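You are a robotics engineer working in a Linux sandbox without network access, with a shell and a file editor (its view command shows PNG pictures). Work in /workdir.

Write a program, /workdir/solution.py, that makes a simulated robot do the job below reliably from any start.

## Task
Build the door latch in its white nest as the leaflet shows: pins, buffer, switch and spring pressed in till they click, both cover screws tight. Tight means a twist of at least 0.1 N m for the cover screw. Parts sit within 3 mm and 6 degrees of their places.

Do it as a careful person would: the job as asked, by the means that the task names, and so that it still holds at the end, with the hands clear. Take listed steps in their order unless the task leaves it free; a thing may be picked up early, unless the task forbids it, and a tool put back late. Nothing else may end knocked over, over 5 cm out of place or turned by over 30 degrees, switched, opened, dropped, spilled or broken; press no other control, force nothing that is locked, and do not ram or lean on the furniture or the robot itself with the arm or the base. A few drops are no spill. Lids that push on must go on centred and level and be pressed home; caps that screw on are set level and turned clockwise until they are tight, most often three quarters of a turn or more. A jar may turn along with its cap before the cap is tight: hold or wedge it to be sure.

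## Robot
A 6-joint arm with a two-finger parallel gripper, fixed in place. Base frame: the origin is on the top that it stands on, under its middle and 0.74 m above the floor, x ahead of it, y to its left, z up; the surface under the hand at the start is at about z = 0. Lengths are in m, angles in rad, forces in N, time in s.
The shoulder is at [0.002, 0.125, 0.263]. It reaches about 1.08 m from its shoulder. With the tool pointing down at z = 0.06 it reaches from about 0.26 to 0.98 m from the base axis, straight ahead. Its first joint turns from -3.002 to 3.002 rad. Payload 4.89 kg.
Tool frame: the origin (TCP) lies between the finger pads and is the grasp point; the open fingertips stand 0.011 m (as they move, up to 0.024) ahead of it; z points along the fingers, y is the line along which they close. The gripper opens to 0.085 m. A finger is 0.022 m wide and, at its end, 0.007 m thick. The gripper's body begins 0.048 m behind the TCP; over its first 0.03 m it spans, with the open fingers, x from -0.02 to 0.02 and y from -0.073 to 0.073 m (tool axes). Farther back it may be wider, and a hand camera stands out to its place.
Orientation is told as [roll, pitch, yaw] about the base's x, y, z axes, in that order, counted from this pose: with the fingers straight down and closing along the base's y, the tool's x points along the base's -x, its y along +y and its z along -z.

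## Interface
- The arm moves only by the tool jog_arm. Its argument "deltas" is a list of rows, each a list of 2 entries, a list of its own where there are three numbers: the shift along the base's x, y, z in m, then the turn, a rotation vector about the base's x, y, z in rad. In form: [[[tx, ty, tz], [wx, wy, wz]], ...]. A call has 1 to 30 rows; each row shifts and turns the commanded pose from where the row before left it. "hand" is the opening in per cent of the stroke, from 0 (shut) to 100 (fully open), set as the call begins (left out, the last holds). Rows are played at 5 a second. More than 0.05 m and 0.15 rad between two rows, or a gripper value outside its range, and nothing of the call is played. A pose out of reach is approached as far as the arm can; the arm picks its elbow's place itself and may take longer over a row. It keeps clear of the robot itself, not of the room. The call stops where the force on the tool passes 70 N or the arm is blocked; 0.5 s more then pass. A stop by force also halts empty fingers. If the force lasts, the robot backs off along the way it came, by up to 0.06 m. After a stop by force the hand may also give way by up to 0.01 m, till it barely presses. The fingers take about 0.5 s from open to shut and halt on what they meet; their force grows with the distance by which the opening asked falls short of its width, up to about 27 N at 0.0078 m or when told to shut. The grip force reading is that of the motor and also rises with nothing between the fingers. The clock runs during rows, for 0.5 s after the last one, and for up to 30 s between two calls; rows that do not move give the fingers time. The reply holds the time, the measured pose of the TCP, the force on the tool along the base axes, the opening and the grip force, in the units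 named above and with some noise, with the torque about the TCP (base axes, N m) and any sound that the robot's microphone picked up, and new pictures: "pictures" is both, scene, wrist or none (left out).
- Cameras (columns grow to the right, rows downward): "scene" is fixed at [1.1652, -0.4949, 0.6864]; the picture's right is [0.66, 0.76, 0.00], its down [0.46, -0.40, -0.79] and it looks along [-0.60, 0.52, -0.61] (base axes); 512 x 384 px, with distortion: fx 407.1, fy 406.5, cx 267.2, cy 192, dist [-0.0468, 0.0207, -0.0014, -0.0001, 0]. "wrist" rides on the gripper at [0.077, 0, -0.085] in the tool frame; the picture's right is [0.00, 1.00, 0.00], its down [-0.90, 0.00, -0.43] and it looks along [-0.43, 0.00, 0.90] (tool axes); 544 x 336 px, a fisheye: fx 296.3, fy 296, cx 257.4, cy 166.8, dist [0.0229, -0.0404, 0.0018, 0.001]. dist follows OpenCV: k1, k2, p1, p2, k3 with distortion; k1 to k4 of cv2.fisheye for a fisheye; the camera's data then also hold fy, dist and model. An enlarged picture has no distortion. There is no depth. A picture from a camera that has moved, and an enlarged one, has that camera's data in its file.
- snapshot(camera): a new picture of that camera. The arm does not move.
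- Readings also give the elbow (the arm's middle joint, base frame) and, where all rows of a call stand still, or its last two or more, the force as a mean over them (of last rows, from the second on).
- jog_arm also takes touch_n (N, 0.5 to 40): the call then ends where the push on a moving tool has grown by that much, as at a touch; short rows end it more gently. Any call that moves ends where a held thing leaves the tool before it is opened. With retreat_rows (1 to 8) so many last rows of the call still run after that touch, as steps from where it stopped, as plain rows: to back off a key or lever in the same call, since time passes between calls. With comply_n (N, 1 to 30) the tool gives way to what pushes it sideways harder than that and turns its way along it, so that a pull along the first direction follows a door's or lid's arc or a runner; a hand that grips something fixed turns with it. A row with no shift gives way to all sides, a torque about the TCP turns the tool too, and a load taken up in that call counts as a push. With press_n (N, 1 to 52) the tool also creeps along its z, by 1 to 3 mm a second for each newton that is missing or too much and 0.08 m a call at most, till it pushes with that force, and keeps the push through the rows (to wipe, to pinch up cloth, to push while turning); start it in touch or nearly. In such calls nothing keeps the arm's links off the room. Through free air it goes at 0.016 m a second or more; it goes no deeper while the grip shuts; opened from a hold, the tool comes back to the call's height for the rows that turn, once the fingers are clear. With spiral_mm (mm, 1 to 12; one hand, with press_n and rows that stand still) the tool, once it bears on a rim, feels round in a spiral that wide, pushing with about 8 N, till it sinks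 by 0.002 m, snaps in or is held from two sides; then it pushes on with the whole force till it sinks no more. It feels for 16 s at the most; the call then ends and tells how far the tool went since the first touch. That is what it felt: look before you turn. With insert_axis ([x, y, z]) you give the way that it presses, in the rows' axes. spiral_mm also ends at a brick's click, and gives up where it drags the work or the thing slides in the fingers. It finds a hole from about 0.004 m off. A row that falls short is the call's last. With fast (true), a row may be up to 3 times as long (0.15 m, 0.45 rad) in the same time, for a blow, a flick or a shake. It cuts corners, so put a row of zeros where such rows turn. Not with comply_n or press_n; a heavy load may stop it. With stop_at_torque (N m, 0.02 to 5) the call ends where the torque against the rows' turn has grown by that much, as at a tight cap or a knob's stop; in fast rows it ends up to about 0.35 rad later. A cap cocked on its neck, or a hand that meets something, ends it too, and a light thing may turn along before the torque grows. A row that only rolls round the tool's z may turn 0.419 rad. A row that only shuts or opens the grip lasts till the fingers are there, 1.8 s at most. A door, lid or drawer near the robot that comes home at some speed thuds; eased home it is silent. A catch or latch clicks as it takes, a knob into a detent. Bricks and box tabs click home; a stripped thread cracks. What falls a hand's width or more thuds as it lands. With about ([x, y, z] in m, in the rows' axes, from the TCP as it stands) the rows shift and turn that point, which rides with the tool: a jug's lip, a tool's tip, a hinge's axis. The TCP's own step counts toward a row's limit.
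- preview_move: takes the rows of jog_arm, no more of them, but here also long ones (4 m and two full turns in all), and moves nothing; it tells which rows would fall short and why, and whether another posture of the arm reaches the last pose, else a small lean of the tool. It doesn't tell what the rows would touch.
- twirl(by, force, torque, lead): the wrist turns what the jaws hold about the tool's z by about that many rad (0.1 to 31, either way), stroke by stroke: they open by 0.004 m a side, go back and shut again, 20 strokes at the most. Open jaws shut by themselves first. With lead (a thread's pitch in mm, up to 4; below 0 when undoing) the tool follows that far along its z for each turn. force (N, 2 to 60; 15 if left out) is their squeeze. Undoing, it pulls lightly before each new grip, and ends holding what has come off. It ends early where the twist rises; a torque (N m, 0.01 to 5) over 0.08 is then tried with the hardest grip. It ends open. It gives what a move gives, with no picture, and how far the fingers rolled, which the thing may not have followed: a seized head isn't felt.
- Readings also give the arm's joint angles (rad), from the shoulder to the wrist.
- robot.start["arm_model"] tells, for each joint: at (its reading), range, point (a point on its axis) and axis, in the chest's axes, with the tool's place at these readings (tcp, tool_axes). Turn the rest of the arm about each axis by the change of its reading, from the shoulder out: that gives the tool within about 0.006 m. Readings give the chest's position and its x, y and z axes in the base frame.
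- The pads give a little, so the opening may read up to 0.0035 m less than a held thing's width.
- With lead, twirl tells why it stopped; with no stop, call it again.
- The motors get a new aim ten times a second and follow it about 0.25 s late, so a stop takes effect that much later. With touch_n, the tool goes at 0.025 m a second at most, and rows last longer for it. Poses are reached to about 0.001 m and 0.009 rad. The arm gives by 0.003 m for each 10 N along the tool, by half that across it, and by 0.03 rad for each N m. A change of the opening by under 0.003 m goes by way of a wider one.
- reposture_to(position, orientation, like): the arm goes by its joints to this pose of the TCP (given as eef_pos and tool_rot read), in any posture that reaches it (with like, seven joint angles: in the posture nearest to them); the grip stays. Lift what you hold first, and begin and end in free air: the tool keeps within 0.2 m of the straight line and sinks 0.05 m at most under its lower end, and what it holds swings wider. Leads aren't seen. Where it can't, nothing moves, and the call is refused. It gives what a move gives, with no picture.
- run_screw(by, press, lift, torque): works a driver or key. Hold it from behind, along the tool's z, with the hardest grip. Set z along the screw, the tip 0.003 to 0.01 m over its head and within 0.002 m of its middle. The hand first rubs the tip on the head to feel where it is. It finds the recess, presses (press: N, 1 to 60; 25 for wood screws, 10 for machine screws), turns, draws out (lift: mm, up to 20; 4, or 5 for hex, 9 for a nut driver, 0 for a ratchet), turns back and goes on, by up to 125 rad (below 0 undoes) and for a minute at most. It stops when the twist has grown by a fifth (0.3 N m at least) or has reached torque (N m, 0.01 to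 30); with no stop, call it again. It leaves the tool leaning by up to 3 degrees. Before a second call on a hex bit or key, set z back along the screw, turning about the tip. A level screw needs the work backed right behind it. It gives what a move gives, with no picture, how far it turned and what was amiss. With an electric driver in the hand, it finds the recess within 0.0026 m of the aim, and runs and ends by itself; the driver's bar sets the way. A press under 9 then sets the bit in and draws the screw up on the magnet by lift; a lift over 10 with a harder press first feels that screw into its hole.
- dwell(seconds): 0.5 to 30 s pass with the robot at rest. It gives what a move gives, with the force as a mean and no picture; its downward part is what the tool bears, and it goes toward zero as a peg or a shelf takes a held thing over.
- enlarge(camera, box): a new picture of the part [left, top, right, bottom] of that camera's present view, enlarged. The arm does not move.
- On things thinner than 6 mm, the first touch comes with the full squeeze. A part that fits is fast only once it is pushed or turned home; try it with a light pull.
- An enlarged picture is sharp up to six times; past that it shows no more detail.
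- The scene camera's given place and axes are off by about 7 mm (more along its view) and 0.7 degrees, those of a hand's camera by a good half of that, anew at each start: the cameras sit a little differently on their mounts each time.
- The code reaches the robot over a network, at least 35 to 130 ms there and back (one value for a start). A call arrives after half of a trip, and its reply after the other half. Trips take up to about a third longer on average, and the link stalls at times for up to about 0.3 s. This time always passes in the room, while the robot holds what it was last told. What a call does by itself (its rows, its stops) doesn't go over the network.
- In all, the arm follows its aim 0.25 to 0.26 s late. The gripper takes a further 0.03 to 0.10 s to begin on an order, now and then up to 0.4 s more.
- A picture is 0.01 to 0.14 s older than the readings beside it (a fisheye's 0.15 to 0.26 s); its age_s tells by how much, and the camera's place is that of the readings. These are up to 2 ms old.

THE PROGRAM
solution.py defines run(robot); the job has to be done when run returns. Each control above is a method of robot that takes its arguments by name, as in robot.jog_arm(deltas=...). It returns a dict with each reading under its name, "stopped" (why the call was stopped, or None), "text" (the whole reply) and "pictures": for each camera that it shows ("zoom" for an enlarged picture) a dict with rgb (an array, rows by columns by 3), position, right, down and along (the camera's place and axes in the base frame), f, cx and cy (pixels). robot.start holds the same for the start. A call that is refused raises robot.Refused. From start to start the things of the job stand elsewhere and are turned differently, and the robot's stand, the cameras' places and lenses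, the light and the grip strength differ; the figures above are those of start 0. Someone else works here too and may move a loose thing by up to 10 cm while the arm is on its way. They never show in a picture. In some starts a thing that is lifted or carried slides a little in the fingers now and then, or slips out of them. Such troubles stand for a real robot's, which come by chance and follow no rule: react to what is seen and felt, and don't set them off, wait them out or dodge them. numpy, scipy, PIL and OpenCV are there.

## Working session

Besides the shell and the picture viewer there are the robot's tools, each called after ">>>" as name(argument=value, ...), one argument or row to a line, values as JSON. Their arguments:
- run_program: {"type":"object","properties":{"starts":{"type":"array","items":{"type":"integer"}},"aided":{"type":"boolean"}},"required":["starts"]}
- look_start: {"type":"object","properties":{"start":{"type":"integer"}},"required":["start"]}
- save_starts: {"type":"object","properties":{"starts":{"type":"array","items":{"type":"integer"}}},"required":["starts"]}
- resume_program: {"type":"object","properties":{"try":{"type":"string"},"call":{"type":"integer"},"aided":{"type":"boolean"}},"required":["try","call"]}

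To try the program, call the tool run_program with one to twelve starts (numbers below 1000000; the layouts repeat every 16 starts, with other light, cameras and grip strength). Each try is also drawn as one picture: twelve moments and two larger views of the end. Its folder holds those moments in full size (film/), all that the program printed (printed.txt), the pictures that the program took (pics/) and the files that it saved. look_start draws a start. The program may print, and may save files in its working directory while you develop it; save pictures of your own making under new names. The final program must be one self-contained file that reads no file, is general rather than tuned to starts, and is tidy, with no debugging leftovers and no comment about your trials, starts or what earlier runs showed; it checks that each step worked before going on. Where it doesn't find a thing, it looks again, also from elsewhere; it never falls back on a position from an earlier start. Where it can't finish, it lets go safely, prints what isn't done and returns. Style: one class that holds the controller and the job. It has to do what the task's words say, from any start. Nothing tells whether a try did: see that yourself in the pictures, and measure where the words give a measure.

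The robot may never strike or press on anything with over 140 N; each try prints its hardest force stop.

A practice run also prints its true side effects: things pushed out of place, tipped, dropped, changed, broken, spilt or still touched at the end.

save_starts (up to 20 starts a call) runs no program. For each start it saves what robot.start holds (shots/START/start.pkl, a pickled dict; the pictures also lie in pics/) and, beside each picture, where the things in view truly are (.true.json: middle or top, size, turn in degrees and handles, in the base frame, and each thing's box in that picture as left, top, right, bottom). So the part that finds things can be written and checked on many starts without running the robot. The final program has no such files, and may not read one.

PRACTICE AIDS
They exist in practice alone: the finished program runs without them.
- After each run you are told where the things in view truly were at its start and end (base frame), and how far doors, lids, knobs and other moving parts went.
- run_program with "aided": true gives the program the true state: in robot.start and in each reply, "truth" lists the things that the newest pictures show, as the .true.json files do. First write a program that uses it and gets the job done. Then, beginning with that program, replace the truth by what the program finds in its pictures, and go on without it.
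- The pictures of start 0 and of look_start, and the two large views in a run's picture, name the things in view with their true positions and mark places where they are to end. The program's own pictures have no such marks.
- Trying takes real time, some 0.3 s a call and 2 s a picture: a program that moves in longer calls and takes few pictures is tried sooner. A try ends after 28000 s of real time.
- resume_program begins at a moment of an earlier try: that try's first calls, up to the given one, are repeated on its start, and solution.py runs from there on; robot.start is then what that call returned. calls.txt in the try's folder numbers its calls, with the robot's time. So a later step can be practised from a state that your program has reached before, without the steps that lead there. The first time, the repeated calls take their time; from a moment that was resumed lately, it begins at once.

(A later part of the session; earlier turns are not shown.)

```bash
cd /workdir; ls; wc -l src/*.py; cat mk.sh; cat src/dev.py; cat src/x_all.py
```

```text
__pycache__
build.py
mk.sh
pics
runs
shots
solution.py
src
start0
tmp
  1017 src/ctrl.py
    87 src/dev.py
   255 src/geom.py
   206 src/parts.py
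   294 src/vision.py
     9 src/x_a.py
    10 src/x_all.py
    23 src/x_b.py
    40 src/x_c.py
    16 src/x_d.py
    25 src/x_e.py
    17 src/x_f.py
    30 src/x_g.py
    23 src/x_h.py
    34 src/x_survey.py
  2086 total
#!/bin/bash
# mk.sh experiment [run mark]
echo "RESUME=('/workdir/runs/$2/log.pkl',${3:-0})" > tmp/resume.py
python3 build.py src/geom.py src/vision.py src/parts.py src/ctrl.py src/dev.py tmp/resume.py src/$1.py && python3 -m pyflakes solution.py 2>/dev/null | head; python3 -m py_compile solution.py
import pickle,time,traceback,os
class Spy:
    def __init__(s,robot):
        s.r=robot; s.start=robot.start; s.Refused=robot.Refused; s.n=0; s.f=open('trace.txt','w'); s.truth=robot.start.get('truth'); s.clock=0; s.calls=[]
    def say(s,*a):
        s.f.write(f'[{s.n} {s.clock:.0f}s] '+' '.join(str(x) for x in a)+'\n'); s.f.flush()
    def __getattr__(s,name):
        def call(**k):
            r=getattr(s.r,name)(**k); s.n+=1; s.clock=r.get('clock',s.clock)
            if r.get('truth'): s.truth=r['truth']
            skip=('clock','eef_pos','tool_rot','ft_force','torque','width','grasp_force','joint angles','elbow','chest','mean force','joints allow')
            extra=[l for l in r['text'].split('\n') if l and not l.startswith(skip)] if name not in('enlarge','snapshot') else []
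            s.calls.append((s.n,name,k,{a:b for a,b in r.items() if a not in('pictures','truth')}))
            if extra or r.get('stopped'): s.say('   ',name,{a:(round(b,2) if isinstance(b,float) else b) for a,b in k.items() if a not in('deltas','hand')},'|',' / '.join(extra)[:300],'F',r.get('ft_force'),'w',r.get('width'))
            return r
        return call
def fmt(m):
    return ' '.join(f'{x:.2f}' for x in m[:3,3])+' /'+' '.join(f'{x:.1f}' for x in np.degrees(rotvec(m)))+';'
class Dev(LatchBuilder):
    def __init__(s,robot):
        s.spy=Spy(robot); s.say=s.spy.say; s.views=[]; s.t0=time.time(); s.tag=''; s.marks={}
        s.resumed=robot.start.get('clock',9)>1
        if s.resumed:
            L=pickle.load(open(RESUME[0],'rb')); s.spy.start=L['start']; s.spy.n=RESUME[1]
        LatchBuilder.__init__(s,s.spy)
        if s.resumed:
            S=L['marks'][RESUME[1]]
            for k,v in pickle.loads(S['all']).items(): setattr(s,k,v)
            s.mount=S['mount']
            for t in [*s.fixed.values(),*s.loose,*s.built]+([s.held] if s.held else []): t.shape=s.shapes[t.kind]
            s.jog([],settle=1)
    def look(s,*a,**k):
        v=LatchBuilder.look(s,*a,**k)
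        s.views.append(dict(n=s.spy.n,tag=s.tag,jpg=cv2.imencode('.png',v.rgb)[1],cam=v.cam,tool=v.tool,f=v.f,c=v.c,width=s.held.width if s.held else s.width,truth=s.spy.truth,held=s.held and (s.held.kind,s.held.where.copy())))
        return v
    def state(s):
        things=[*s.fixed.values(),*s.loose,*s.built]+([s.held] if s.held else [])
        for t in things: t.shape=None
        blob=pickle.dumps({k:v for k,v in vars(s).items() if k not in('spy','say','views','t0','marks','robot','shapes','rests','reply','resumed','hand_picture')})
        for t in things: t.shape=s.shapes[t.kind]
        return dict(all=blob,mount=s.mount,given=s.given_mount,arm=s.arm,grey=s.grey,fixed={k:t.where for k,t in s.fixed.items()},loose=[(t.kind,t.where,t.agreement,t.sure) for t in s.loose],built=[(t.kind,t.where) for t in s.built],n=s.spy.n)
    def mark(s,name):
        s.marks[s.spy.n]=s.state(); s.say('MARK',name,f'real {time.time()-s.t0:.0f} cpu {time.process_time():.0f}')
    def save(s):
        pickle.dump(dict(views=s.views,marks=s.marks,state=s.state(),start=s.robot.start,calls=s.spy.calls),open('log.pkl','wb'))
    def world(s):
        return ' '.join(f"{t.kind}:{t.agreement:.2f}{'!' if t.sure else ''}"+(f"(t{np.degrees(angle_between(t.where[:3,2],UP)):.0f})" if t.where[2,2]<0.99 else '') for t in s.loose)
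    def true(s,kind,near):
        name={'driver':'screwdriver'}.get(kind,kind)
        T=[t for t in s.spy.truth or [] if name in t['name']]
        if not T: return None
        t=min(T,key=lambda t:np.linalg.norm(np.array(t['centre'])[:2]*1000-near[:2]))
        return {k:t[k] for k in t if k in('centre','foot_top_z','yaw','tilt')}
def logged(name,before=None,after=None):
    def f(s,*a,**k):
        t=time.process_time(); b=before(s,*a,**k) if before else ''
        try: r=getattr(LatchBuilder,name)(s,*a,**k)
        except Unfinished as e:
            s.say(name,'UNFINISHED',e); raise
        s.say(name,*(after(s,r,b,*a,**k) if after else [r]),f'cpu{time.process_time()-t:.0f}' if time.process_time()-t>1.5 else '')
        return r
    setattr(Dev,name,f)
def tip(s): return fmt(s.tool@s.held.where) if s.held else 'EMPTY'
logged('survey',after=lambda s,r,b:[fmt(s.fixed['nest'].where),list(s.fixed),s.world()])
logged('search',after=lambda s,r,b,kind,near,effort:[kind,effort,s.world()])
logged('find',after=lambda s,r,b,kind,near=None:[kind,fmt(r.where),round(r.agreement,2)])
logged('plan',after=lambda s,p,b,part,targets,o:[part.kind,len(targets),p and (round(float(p.cost),1),fmt(p.hold.tool),p.opening)])
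logged('pick',after=lambda s,r,b,part,plan:[r,round(s.width,1)])
logged('close_on',after=lambda s,r,b,kind,grasp,hold:[r,round(s.width,1),hold.width,fmt(inv(grasp)@s.tool)])
logged('look_at_hold',lambda s,**k:s.held.where.copy(),lambda s,r,w,**k:[fmt(pose(-w[:3,3])@s.held.where@inv(w)@pose(w[:3,3])),round(r,2)])
logged('lower',after=lambda s,r,b,step,target:[r,s.held and fmt(inv(target)@s.tool@s.held.where),s.force,s.clicked])
logged('press_home',after=lambda s,r,b,*a:[round(r,2),s.clicked])
logged('inspect',lambda s,part:part.where.copy(),lambda s,r,w,part:[r,fmt(inv(w)@part.where),s.true(part.kind,w[:3,3])])
logged('set_in'); logged('restage'); logged('set_down'); logged('take_driver'); logged('return_driver'); logged('drive')
logged('lose',after=lambda s,r,b,kind,where:[kind,fmt(where),s.width])
logged('free_turn',after=lambda s,r,b,t:[fmt(r[0]),round(r[1],2)])
logged('start_thread',after=lambda s,r,b,span:[r,tip(s),s.force])
logged('find_block',after=lambda s,r,b:[fmt(r),s.true('driver',r[:3,3])])
logged('gauge_tip',after=lambda s,r,b,spot:[fmt(s.held.where)])
logged('stroke',lambda s,*a:tip(s),lambda s,r,b,first,span:[r,b,'->',tip(s),s.held and round(s.swept(first),2),s.held and round(s.twist(),3),s.force])
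logged('install',after=lambda s,r,b,step:['DONE',step.kind,f'real {time.time()-s.t0:.0f} cpu {time.process_time():.0f}'])
_travel=LatchBuilder.travel
def travel(s,goal):
    r=_travel(s,goal)
    if not r: s.say('travel failed',fmt(goal))
    return r
Dev.travel=travel
def run(robot):
    d=Dev(robot)
    try:
        d.build()
    except Exception:
        d.say(traceback.format_exc()); print(traceback.format_exc()[-600:])
    try:
        r=d.robot.snapshot(camera='scene'); d.say('END',f'real {time.time()-d.t0:.0f} cpu {time.process_time():.0f}')
    finally:
        d.save()
```

```bash
cd /workdir; cat src/geom.py; cat src/parts.py
```

```text
import contextlib
import functools
import itertools
from types import SimpleNamespace as Bag

import cv2
import numpy as np
from scipy.ndimage import binary_erosion
from scipy.spatial import ConvexHull, cKDTree
from scipy.spatial.transform import Rotation

# ---------------------------------------------------------------------------
# Poses.  Lengths are in mm throughout; a pose is a 4 x 4 matrix.
# ---------------------------------------------------------------------------

UP = np.array([0.0, 0.0, 1.0])


def pose(shift=(0, 0, 0), turn=(0, 0, 0)):
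    """The pose with this shift and this rotation vector."""
    m = np.eye(4)
    m[:3, :3] = cv2.Rodrigues(np.array(turn, float))[0]
    m[:3, 3] = shift
    return m


def flat(x, y, z=0.0, yaw=0.0):
    return pose((x, y, z), (0, 0, yaw))


def inv(m):
    out = np.eye(4)
    out[:3, :3] = m[:3, :3].T
    out[:3, 3] = -m[:3, :3].T @ m[:3, 3]
    return out


def apply(m, points):
    return np.asarray(points, float) @ m[:3, :3].T + m[:3, 3]


def rotvec(m):
    return Rotation.from_matrix(m[:3, :3]).as_rotvec()


def unit(v):
    v = np.asarray(v, float)
    return v / np.maximum(np.linalg.norm(v, axis=-1, keepdims=True), 1e-9)


def wrap(angle):
    return (angle + np.pi) % (2 * np.pi) - np.pi


def heading(v):
    return np.arctan2(v[1], v[0])


def angle_between(a, b):
    return np.arccos(np.clip(unit(a) @ unit(b), -1, 1))


def shifted(m, shift):
    """The pose m, moved along the base's axes."""
    return pose(shift) @ m


def turned(m, turn, about):
    """The pose m, turned by a rotation vector (base axes) about a point."""
    return pose(about) @ pose(turn=turn) @ pose(-np.asarray(about, float)) @ m


# ---------------------------------------------------------------------------
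# Shapes: solids made of prisms and turned pieces, with the edges they show.
# ---------------------------------------------------------------------------

FACETS = 32


def ring(x, y, radius, first=0.0, last=360.0, count=FACETS):
    angles = np.radians(np.linspace(first, last, count, endpoint=last - first != 360))
    return [(x + radius * np.cos(a), y + radius * np.sin(a)) for a in angles]


def prism(outline, low, high, holes=(), seen=True):
    """An upright prism with round holes (x, y, radius); unseen ones only hide others."""
    points = np.array(outline, float)
    if cv2.contourArea(points.astype(np.float32), True) < 0:
        points = points[::-1]
    return Bag(outline=points, low=low, high=high, holes=holes, profile=None, seen=seen)


def block(x0, x1, y0, y1, low, high, holes=(), seen=True):
    return prism([(x0, y0), (x1, y0), (x1, y1), (x0, y1)], low, high, holes, seen)


def lathe(x, y, profile, bore=0.0):
    """A turned piece; its profile is a list of (radius, z) from the bottom up."""
    profile = np.array(profile, float)
    return Bag(outline=np.array(ring(x, y, profile[:, 0].max())), low=profile[0, 1], high=profile[-1, 1],
               holes=[(x, y, bore)] if bore else [], profile=profile, centre=(x, y), seen=True)


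def piece_edges(piece):
    """The edges of one piece as (from, to, normal of one face, normal of the other)."""
    edges = []

    def band(lower, upper, below, above):
        """The faces between two loops; below and above are the next faces' normals."""
        sides = unit(np.cross(np.roll(lower, -1, 0) - lower, upper - lower))
        for i, side in enumerate(sides):
            j = (i + 1) % len(lower)
            edges.append((lower[i], upper[i], sides[i - 1], side))
            edges.append((lower[i], lower[j], np.broadcast_to(below, sides.shape)[i], side))
            if above is not None:
                edges.append((upper[i], upper[j], above, side))
        return sides

    def loop(outline, z):
        return np.column_stack([outline, np.full(len(outline), z)])

    if piece.profile is None:
        band(loop(piece.outline, piece.low), loop(piece.outline, piece.high), -UP, UP)
    else:
        loops = [loop(ring(*piece.centre, radius), z) for radius, z in piece.profile]
        below = -UP
        for k in range(len(loops) - 1):
            below = band(loops[k], loops[k + 1], below, UP if k == len(loops) - 2 else None)
    for x, y, radius in piece.holes:
        outline = ring(x, y, radius)[::-1]
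        band(loop(outline, piece.low), loop(outline, piece.high), -UP, UP)
    return edges


def height_maps(pieces, cell):
    """The lowest and highest z of the solid over each cell of a grid."""
    corners = np.vstack([p.outline for p in pieces])
    origin = corners.min(0) - 2
    nx, ny = np.ceil((corners.max(0) + 2 + cell - origin) / cell).astype(int)
    xs, ys = np.meshgrid(origin[0] + cell * np.arange(nx), origin[1] + cell * np.arange(ny))
    low, high = np.full((ny, nx), 1e3, np.float32), np.full((ny, nx), -1e3, np.float32)
    for piece in pieces:
        layers = []
        if piece.profile is None:
            mask = np.zeros((ny, nx), np.uint8)
            cv2.fillPoly(mask, [np.round((piece.outline - origin) / cell * 16).astype(np.int32)], 1, shift=4)
            layers.append((cv2.erode(mask, np.ones((3, 3), np.uint8)) > 0, piece.low, piece.high))
        else:
            radii = np.hypot(xs - piece.centre[0], ys - piece.centre[1])
            for a, b in zip(piece.profile, piece.profile[1:]):
                layers += [(radii < r - cell, z, z) for r, z in np.linspace(a, b, 6)]
        for mask, bottom, top in layers:
            for x, y, radius in piece.holes:
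                mask = mask & (np.hypot(xs - x, ys - y) > radius + cell)
            low[mask] = np.minimum(low[mask], bottom)
            high[mask] = np.maximum(high[mask], top)
    return origin, low, high


def solid(*pieces, spacing=1.0):
    """Joins pieces and samples their edges about every `spacing` mm."""
    cell = max(0.25, spacing / 6)
    origin, low, high = height_maps(pieces, cell)
    shape = Bag(origin=origin, cell=cell, spacing=spacing, low=low, high=high, pieces=pieces)
    rows, corners = [], []
    for piece in pieces:
        owed = 0.5
        for a, b, n1, n2 in piece_edges(piece):
            corners.append(a)
            share = np.linalg.norm(b - a) / spacing
            count = int(owed + share)
            owed += share - count
            if piece.seen:
                rows += [np.r_[a + (b - a) * (k + 0.5) / count, unit(b - a), n1, n2] for k in range(count)]
    rows = np.array(rows)
    shape.points, shape.tangents, shape.n1, shape.n2 = (rows[:, k:k + 3] for k in (0, 3, 6, 9))
    shape.sharp = np.sum(shape.n1 * shape.n2, 1) < 0.85
    corners = np.array(corners)
    shape.hull = corners[ConvexHull(corners).vertices]
    shape.middle = (corners.min(0) + corners.max(0)) / 2
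    shape.radius = np.linalg.norm(shape.hull - shape.middle, axis=1).max()
    step = max(1.0, 1.6 * spacing)
    lattice = np.stack(np.meshgrid(*[np.arange(a - step / 2, b + step, step)
                                     for a, b in zip(corners.min(0), corners.max(0))], indexing="ij"), -1)
    filled = inside(shape, lattice)
    shape.centre = lattice[filled].mean(0)
    cloud = np.vstack([shape.points, lattice[filled & ~binary_erosion(filled)]])
    shape.cloud = cloud[np.unique(np.floor(cloud / step), axis=0, return_index=True)[1]]
    shape.round = all(p.profile is not None and p.centre == (0, 0) for p in pieces)
    if shape.round:
        shape.centre[:2] = 0
    return shape


def cells_of(shape, points):
    cells = np.round((points[..., :2] - shape.origin) / shape.cell).astype(int)
    return np.clip(cells[..., 1], 0, shape.low.shape[0] - 1), np.clip(cells[..., 0], 0, shape.low.shape[1] - 1)


def top_of(shape, points):
    return shape.high[cells_of(shape, points)]


def inside(shape, points):
    cells = cells_of(shape, points)
    return (points[..., 2] > shape.low[cells] + 0.1) & (points[..., 2] < shape.high[cells] - 0.1)


RAY_STEPS = np.r_[0.4:3:0.4, 3:16:0.8, 16:70:1.5]


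def hidden(shape, points, eye):
    """Which points the shape hides from the eye (all in the shape's frame)."""
    rays = unit(eye - points)
    return inside(shape, points[:, None] + rays[:, None] * RAY_STEPS[:, None]).any(1)


def visible_edges(shape, where, eye, others=()):
    """The edge samples that an eye sees of a shape: points, tangents (shape's frame), on the outline."""
    local_eye = apply(inv(where), eye)
    rays = local_eye - shape.points
    front1, front2 = np.sum(shape.n1 * rays, 1) > 0, np.sum(shape.n2 * rays, 1) > 0
    outline = front1 != front2
    chosen = np.flatnonzero(outline | (front1 & front2 & shape.sharp))
    chosen = chosen[~hidden(shape, shape.points[chosen], local_eye)]
    for other, other_where in others:
        back = inv(other_where)
        chosen = chosen[~hidden(other, apply(back @ where, shape.points[chosen]), apply(back, eye))]
    return shape.points[chosen], shape.tangents[chosen], outline[chosen]


def resting_poses(shape):
    """The poses in which a shape can lie on the plane z = 0, the most upright first."""
    planes = ConvexHull(shape.hull).equations
    feet = shape.centre - (planes[:, :3] @ shape.centre + planes[:, 3])[:, None] * planes[:, :3]
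    downs = []
    for down in sorted(planes[(feet @ planes[:, :3].T + planes[:, 3]).max(1) < 0.01, :3], key=lambda n: n[2]):
        down = np.array([-np.hypot(*down[:2]), 0, down[2]]) if shape.round else down
        if all(angle_between(down, other) > 0.12 for other in downs):
            downs.append(down)
    poses = [pose(turn=unit(np.cross(down, -UP) + (0, -1e-6, 0)) * angle_between(down, -UP)) for down in downs]
    return [shifted(p, (0, 0, -apply(p, shape.hull)[:, 2].min())) for p in poses]


def box_gap(points, low, high):
    """The distance from a box to the nearest of the points."""
    outside = np.maximum(np.maximum(low - points[:, :3], points[:, :3] - high), 0)
    return np.min(np.sqrt(np.einsum("ij,ij->i", outside, outside)) - points[:, 3], initial=99.0)


def line_gap(points, a, b):
    """The distance from the line between a and b to the nearest of the points."""
    rays = points[:, :3] - a
    rays -= np.clip(rays @ (b - a) / max((b - a) @ (b - a), 1e-9), 0, 1)[:, None] * (b - a)
    return np.min(np.linalg.norm(rays, axis=1) - points[:, 3], initial=999.0)
from vision import *

# ---------------------------------------------------------------------------
# The kit.  Each part's frame is parallel to the latch's when the part is in place.
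# ---------------------------------------------------------------------------

NEST_TOP = 20
PLATE = 3.9
DOWELS = ((-52, -28), (52, -30))
PIVOTS = ((-26, -8), (28, 10))
POSTS = ((-52, 28), (52, 28))
TRAY_TOP, BUSH_TOP, BLOCK_TOP = 14, 26, 70
COVER_TOP, HEAD_TOP, THREAD, PITCH, RECESS = 25.8, 30, 6, 1, 2.4
TIP_IN_BLOCK = 6
TRAY_HOLES = ((-64, 23, 4.4), (-64, -23, 4.4), (-20, 23, 3.6), (-20, -23, 3.6), (36, -23, 3.6))
BUSHES = ((24, 23), (62, 23))
LEAFLET_UP = pose(turn=np.full(3, 2 * np.pi / 3 / np.sqrt(3)))
BUFFER_HOLE, SWITCH_HOLE, SPRING_HOLE = (0, 17), (-28, 23), (50, -14)


def kit_shapes():
    stub = [(1.9, 0), (2.7, 0.8), (2.7, 3.75)]
    plate = [(-65, -36), (-59, -42), (-14, -42), (-7, -31), (-7, -4), (0, 0), (7, -4), (7, -36), (12, -42),
             (59, -42), (65, -36), (65, 36), (59, 42), (-59, 42), (-65, 36)]
    holes = ([(*p, 4.15) for p in DOWELS] + [(*p, 3.95) for p in PIVOTS]
             + [(*p, 3.1) for p in (BUFFER_HOLE, SWITCH_HOLE, SPRING_HOLE)])
    cover = [(-61, 33), (-58, 36), (58, 36), (61, 33), (61, 19), (40, -1), (20, -1), (12, 3), (-8, 3),
             (-17, -18), (-36, -18), (-61, 19)]
    claw = [(2, 15.8), (33, 15.8), (37.8, 11.8), (37.8, 5.2), (20, 5.2), (16.7, -1), (20, -7.2), (40.3, -7.2),
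            (40.3, -14.8), (38.2, -16.8), (2, -16.8)] + ring(0, 0, 14.8, 250, 110, 11)
    pawl = [(-11.7, -4), (-11.6, -36.9), (-19.4, -36.9), (-19.4, -41), (-16.5, -44.6), (-3, -44.6), (0, -42),
            (0, -15.7)] + ring(0, 0, 10.8, -36, 160, 14)
    lever = [(-3.4, 9.3), (1.6, 9.6), (49.1, -15.4), (53.9, -20.3), (51.9, -28.2), (44, -31), (3.9, -12.9),
             (-1.1, -28.9), (-8.1, -30.8), (-12, -27.8), (-9.9, 0), (-8.1, 5.7)]
    pad = [(-11, -38), (11, -38)] + ring(7, -4, 4, 0, 90, 5) + ring(-7, -4, 4, 90, 180, 5)
    backing = [(0, -6), (12, -6), (14, -10), (14, -38), (18, -43), (31, -46), (62, -92), (0, -92)]
    links = [(0, -39), (13, -39), (14, -92), (0, -92)]

    def tabs(x):
        return [piece for side in (-1, 1) for piece in (
            block(*sorted((side * x, side * (x + 22))), -11.7, 11.7, 0, 3.5),
            lathe(side * (x + 12), 0, [(4.7, 3.5), (4.7, 6.5)]))]

    return {
        "nest": solid(block(-78, 78, -55, 55, 0, 17.8), block(-75, 75, -52, 52, 0, NEST_TOP, seen=False), *tabs(78),
                      *[lathe(*p, [(3.95, NEST_TOP), (3.95, 26.7), (2, 29.6)]) for p in DOWELS], spacing=1.5),
        "tray": solid(block(-84, 84, -44, 44, 0, TRAY_TOP, TRAY_HOLES), *tabs(84),
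                      *[lathe(*p, [(4.5, TRAY_TOP), (4.5, BUSH_TOP)], 3.2) for p in BUSHES], spacing=1.5),
        "tool": solid(block(-52.5, 52.5, -35, 35, 0, BLOCK_TOP), block(-21, 21, -21, 21, 100, 226),
                      block(-16, 16, -32, 32, BLOCK_TOP, 114, seen=False), spacing=4),
        "block": solid(block(-52.5, 52.5, -35, 35, 0, BLOCK_TOP, [(0, 0, 5.3)]), spacing=2),
        "driver": solid(lathe(0, 0, [(0.5, 0), (2.7, 4), (2.7, 13), (3.4, 13.5), (3.4, 45)]),
                        block(-21.3, 21.3, -13, 13, 124.3, 189.5), block(-20.5, 20.5, -20.5, 20.5, 110, 220, seen=False),
                        block(-4.5, 4.5, -31.5, 31.5, 98, 106, seen=False), spacing=1.5),
        "finger": solid(block(0, 6.8, -38, 0, -11, 11), prism(backing, -8, 8), prism(links, -18, 18), spacing=3),
        "stand": solid(block(-150, 150, -300, 130, 0, 100), lathe(60, 0, [(76, 100), (60, 330)]), spacing=6),
        "leaflet": solid(prism([(-96.5, 0), (96.5, 0), (38.5, 265)], -210, 210), spacing=5),
        "frame": solid(prism(plate, 0, PLATE, holes), block(-34, 34, 38.6, 42, PLATE, 20.1),
                       *[lathe(*p, [(6.5, PLATE), (6.5, 23)], 3.25) for p in POSTS],
                       *[lathe(*p, [(4, PLATE), (4, 5), (2.8, 5.8)]) for p in ((-13, -20), (22, -25))], spacing=1.3),
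        "pin": solid(lathe(0, 0, [(2.8, 0), (3.8, 1), (3.8, 3.7), (7, 3.7), (7, 5.7), (5, 5.7), (5, 20.6),
                                  (3.55, 22.4), (3.55, 26.3), (2, 29.2)]), spacing=0.6),
        "buffer": solid(lathe(0, 0, stub + [(7.5, 3.75), (7.5, 15.75), (6, 17.75)]), spacing=0.6),
        "switch": solid(lathe(0, 0, stub), block(-10.75, 10.75, -4.75, 4.75, 3.8, 16.4),
                        block(-1.8, 3.8, -11.7, -4.75, 7.9, 13.4),
                        *[block(x - 1.4, x + 1.4, 4.75, 8.9, 8.7, 9.5) for x in (-7, 0, 7)], spacing=0.7),
        "spring": solid(lathe(0, 0, stub), block(-4.8, 4.8, -5.8, 5.8, 4.1, 15.8),
                        block(-21.4, -19.3, -5.8, 5.8, 4, 16), block(-19.3, -4.8, -4, 4, 6.3, 14.3, seen=False),
                        spacing=0.7),
        "claw": solid(prism(claw, 0, 9.85, [(0, 0, 5.35)]), lathe(0, 0, [(9, 9.85), (9, 16.1)], 5.35)),
        "pawl": solid(prism(pawl, 0, 9.85, [(0, 0, 5.45)]), lathe(-5.9, -24, [(2.5, 9.85), (2.5, 14.7), (1.2, 15.9)])),
        "lever": solid(prism(lever, 0, 5.75, [(0, 0, 5.35), (-6, -24, 3.1)]),
                       lathe(46, -23.2, [(6, 5.75), (6, 18.7), (5.3, 19.6)])),
        "cover": solid(prism(cover, 0, 2.8, [(*p, 3.6) for p in POSTS] + [(*p, 4) for p in PIVOTS]),
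                       block(-19.8, 11.8, 14.3, 19.8, 2.8, 16.6), spacing=1.3),
        "screw": solid(lathe(0, 0, [(2.2, 0), (2.9, 0.8), (2.9, 12), (5.5, 12), (5.5, 14.5), (4.2, 16)]), spacing=0.5),
    }


def grip(point, angles, width, cost=0.0, foot=None):
    """A way to hold a part: a point just under the top of the gripped faces and the headings of the closing line.

    `foot` is the height at which the same faces can be held from below."""
    return Bag(point=point, angles=np.radians(angles), width=width, cost=cost, foot=foot)


ALONG_X, ALONG_Y, ALL_ROUND = (0, 180), (90, 270), range(0, 360, 20)
GRIPS = {
    "frame": [grip((0, 40.3, 14.2), ALONG_Y, 3.4)] + [grip((*p, 20), ALL_ROUND, 13, 12) for p in POSTS],
    "pin": [grip((0, 0, 18), (90,), 10)],
    "buffer": [grip((0, 0, 13.5), (90,), 15, foot=6.5)],
    "switch": [grip((1, -3.5, 11.3), ALONG_Y, 16.5, 3), grip((0, 0, 12.5), ALONG_X, 21.5, foot=7)],
    "spring": [grip((0, 0, 14), ALONG_Y, 11.6, foot=7), grip((-8.3, 0, 13.5), ALONG_X, 26.2, 6, foot=7)],
    "claw": [grip((0, 0, 14.5), ALL_ROUND, 18), grip((12, -0.5, 7.5), ALONG_Y, 32.6, 2, foot=2.5)],
    "pawl": [grip((0, 0, 7.5), (-20, -12, 160, 168), 21.6, foot=2.5), grip((-5.8, -26, 7.5), ALONG_X, 11.6, 1, foot=2.5),
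             grip((-5.9, -24, 13.5), ALL_ROUND, 5, 6)],
    "lever": [grip((24, -12.1, 4), (64, 244), 17.4, foot=2), grip((46, -23.2, 16), ALL_ROUND, 12, 6)],
    "cover": [grip((-4, 17.05, 14), ALONG_Y, 5.5), grip((-4, 17.05, 14), ALONG_X, 31.6, 6)],
    "screw": [grip((0, 0, 14.5), (90,), 11), grip((0, 0, 7), (90,), 5.8, 15, foot=4)],
}
HUES = {"pawl": (0.22, 0.75), "lever": (-0.5, -0.46), "switch": (0.85, 0.03), "spring": (-0.48, 0.27),
        "tray": (0.12, 0.19), "block": (0.28, 0.34), "tool": (1.07, 0.09)}
FACES = {"frame": PLATE, "cover": 2.8, "claw": 9.85, "pawl": 9.85, "lever": 5.75}
SHANKS = {"pin": (3.8, 3.7), "buffer": (2.7, 3.75), "screw": (2.9, 12)}
SMALL = ("switch", "spring", "buffer", "pin", "screw")


def step(kind, place, entry, taken, top, straddle=0.0, clicks=False, yaw=0.0, push=6.0, short=0.0):
    """A step of the leaflet: a part and its place on the frame.

    `entry` above that place it first meets its guide, and below `taken` the guide has it.  It is lowered
    with the force `push`; the fingers must have room round it down to `short` above its place.
    `top` is where the fingertips, `straddle` apart, can press on it."""
    return Bag(kind=kind, seat=flat(*place, np.radians(yaw)), entry=entry, taken=taken, top=top, straddle=straddle,
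               clicks=clicks, push=push, short=short)


STEPS = [
    step("frame", (0, 0, 0), 9.6, 4.5, (0, 12, PLATE), push=4),
    *[step("pin", (*pivot, 0.2), 3.7, 2.4, (0, 0, 29.2), clicks=True) for pivot in PIVOTS],
    step("buffer", (*BUFFER_HOLE, 0.2), 3.7, 2.4, (0, 0, 17.75), clicks=True),
    step("switch", (*SWITCH_HOLE, 0.2), 3.7, 2.7, (0, 0, 16.4), clicks=True, short=12),
    step("spring", (*SPRING_HOLE, 0.2), 3.7, 2.4, (0, 0, 15.8), clicks=True),
    step("claw", (*PIVOTS[0], 6), 23.4, 8, (0, 0, 16.1), 13, push=4, short=5),
    step("pawl", (*PIVOTS[1], 6), 23.4, 7.5, (0, 0, 9.85), 13, yaw=-1, push=4, short=6.5),
    step("lever", (*PIVOTS[1], 16), 13.4, 3.5, (0, 0, 5.75), 13, push=4),
    step("cover", (0, 0, 23), 6.4, 2.5, (-4, 17, 16.6), push=4),
    *[step("screw", (*post, 14 + THREAD), 5.8, 1.5, (0, 0, 16), push=4) for post in POSTS],
]

# ---------------------------------------------------------------------------
# The hand.
# ---------------------------------------------------------------------------

FINGERS_DOWN = np.diag([-1.0, 1.0, -1.0, 1.0])
STROKE = 85.0
POLE = (-70, -200)


def tip_reach(opening):
    """How far the fingertips stand ahead of the tool's origin."""
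    return np.sqrt(57.5 ** 2 - (opening / 2 - 5.5) ** 2) - 33.3


def hand_boxes(inner, outer):
    """Boxes (low, high, margin) round the hand's half at y > 0 while it opens from inner to outer."""
    tip = tip_reach(inner)
    return [(np.array(low, float), np.array(high, float), margin) for low, high, margin in (
        ((-11, inner / 2, -30), (11, outer / 2 + 7, tip), 0),
        ((-7.5, inner / 2, -30), (7.5, outer / 2 + 14, tip - 4.5), 0),
        ((-14, inner / 2, -48), (14, outer / 2 + 40, tip - 34), 1),
        ((-20, 0, -80), (20, 73, -48), 2),
        ((-42, 0, -200), (42, 62, -78), 2),
        ((20, 0, -115), (100, 26, -68), 2))]


def hold_at(point, angle, width, pitch, depth, side=0.0, cost=0.0, spare=4.5, slack=2.5):
    """The tool's pose, in a thing's frame, with its fingertips `depth` past a point and `side` beside it.

    The fingers should shut to within `slack` of the width, and open by `spare` to let go."""
    tail = pose(turn=(0, pitch, 0)) @ FINGERS_DOWN @ pose((side, 0, depth - tip_reach(width)))
    return Bag(tool=flat(*point, angle - np.pi / 2) @ tail, width=width, cost=cost, spare=spare, slack=slack)


@functools.cache
def holds(kind):
    """All the ways to hold a part by a pair of its faces, the best first."""
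    found = []
    for grip, pitch, depth, side in itertools.product(
            GRIPS[kind], np.radians((0, 10, -10, 20, -20, 30, -30, 45, -45, 60, -60, 75, -75, 90, -90)),
            (9, 7, 5, 4, 3, 2, 1.2, 0.5), (0, 4, -4, 8, -8)):
        cost = grip.cost + 8 * abs(pitch) + 4 * np.exp(-depth / 2.5) + (side / 6) ** 2 - depth / 20
        for angle in grip.angles:
            found.append(hold_at(grip.point, angle, grip.width, pitch, depth, side, cost))
            if grip.foot:
                found.append(hold_at((*grip.point[:2], grip.foot), angle, grip.width, pitch + np.pi, depth, side, cost + 20))
    return sorted(found, key=lambda hold: hold.cost)


def rough_holds(part):
    """Pinches of a part just as it lies, whatever faces they meet; the narrow and deep ones first."""
    centre, cloud = apply(part.where, part.shape.centre), apply(part.where, part.shape.cloud)
    found = []
    for angle, pitch, depth, side in itertools.product(
            np.radians(range(0, 360, 15)), np.radians((0, 20, -20, 40, 60)), (6, 3, 0, -3), (0, 8, -8)):
        tips = hold_at(centre, angle, 0, pitch, depth + tip_reach(0), side).tool
        met = apply(inv(tips), cloud)
        met = met[(np.abs(met[:, 0]) < 11.5) & (met[:, 2] < 0.5)]
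        if len(met) > 9 and np.ptp(met[:, 1]) < 70 and met[:, 2].min() < -3:
            width, middle = np.ptp(met[:, 1]), centre + (met[:, 1].min() + met[:, 1].max()) / 2 * tips[:3, 1]
            cost = width / 3 + 4 * abs(pitch) + (side / 6) ** 2 - depth / 2
            found.append(hold_at(middle, angle, width, pitch, depth, side, cost, 9, width))
            found[-1].tool = inv(part.where) @ found[-1].tool
    return sorted(found, key=lambda hold: hold.cost)


def switch_holds():
    """The holds that fit between the switch's neighbours: the front halves of its ends between the pads' corners."""
    return [hold_at((0, 0, 11.2), angle, 21.5, 0, 0, side, spare=3.2) for angle, side in ((0, 11), (np.pi, -11))]


def driver_holds():
    """The ways to hold the screwdriver from behind; best are those from which the camera sees the bit."""
    return sorted((hold_at((0, 0, 192), angle, width, pitch, 22, cost=cost + 20 * abs(pitch) + (pitch < 0))
                   for angles, width, cost in ((ALONG_Y, 42, 0), (ALONG_X, 45, 6)) for angle in np.radians(angles)
                   for pitch in np.radians((0, 4, -4, 8, -8, 12, -12, 16, -16, 22, -22))), key=lambda hold: hold.cost)
```

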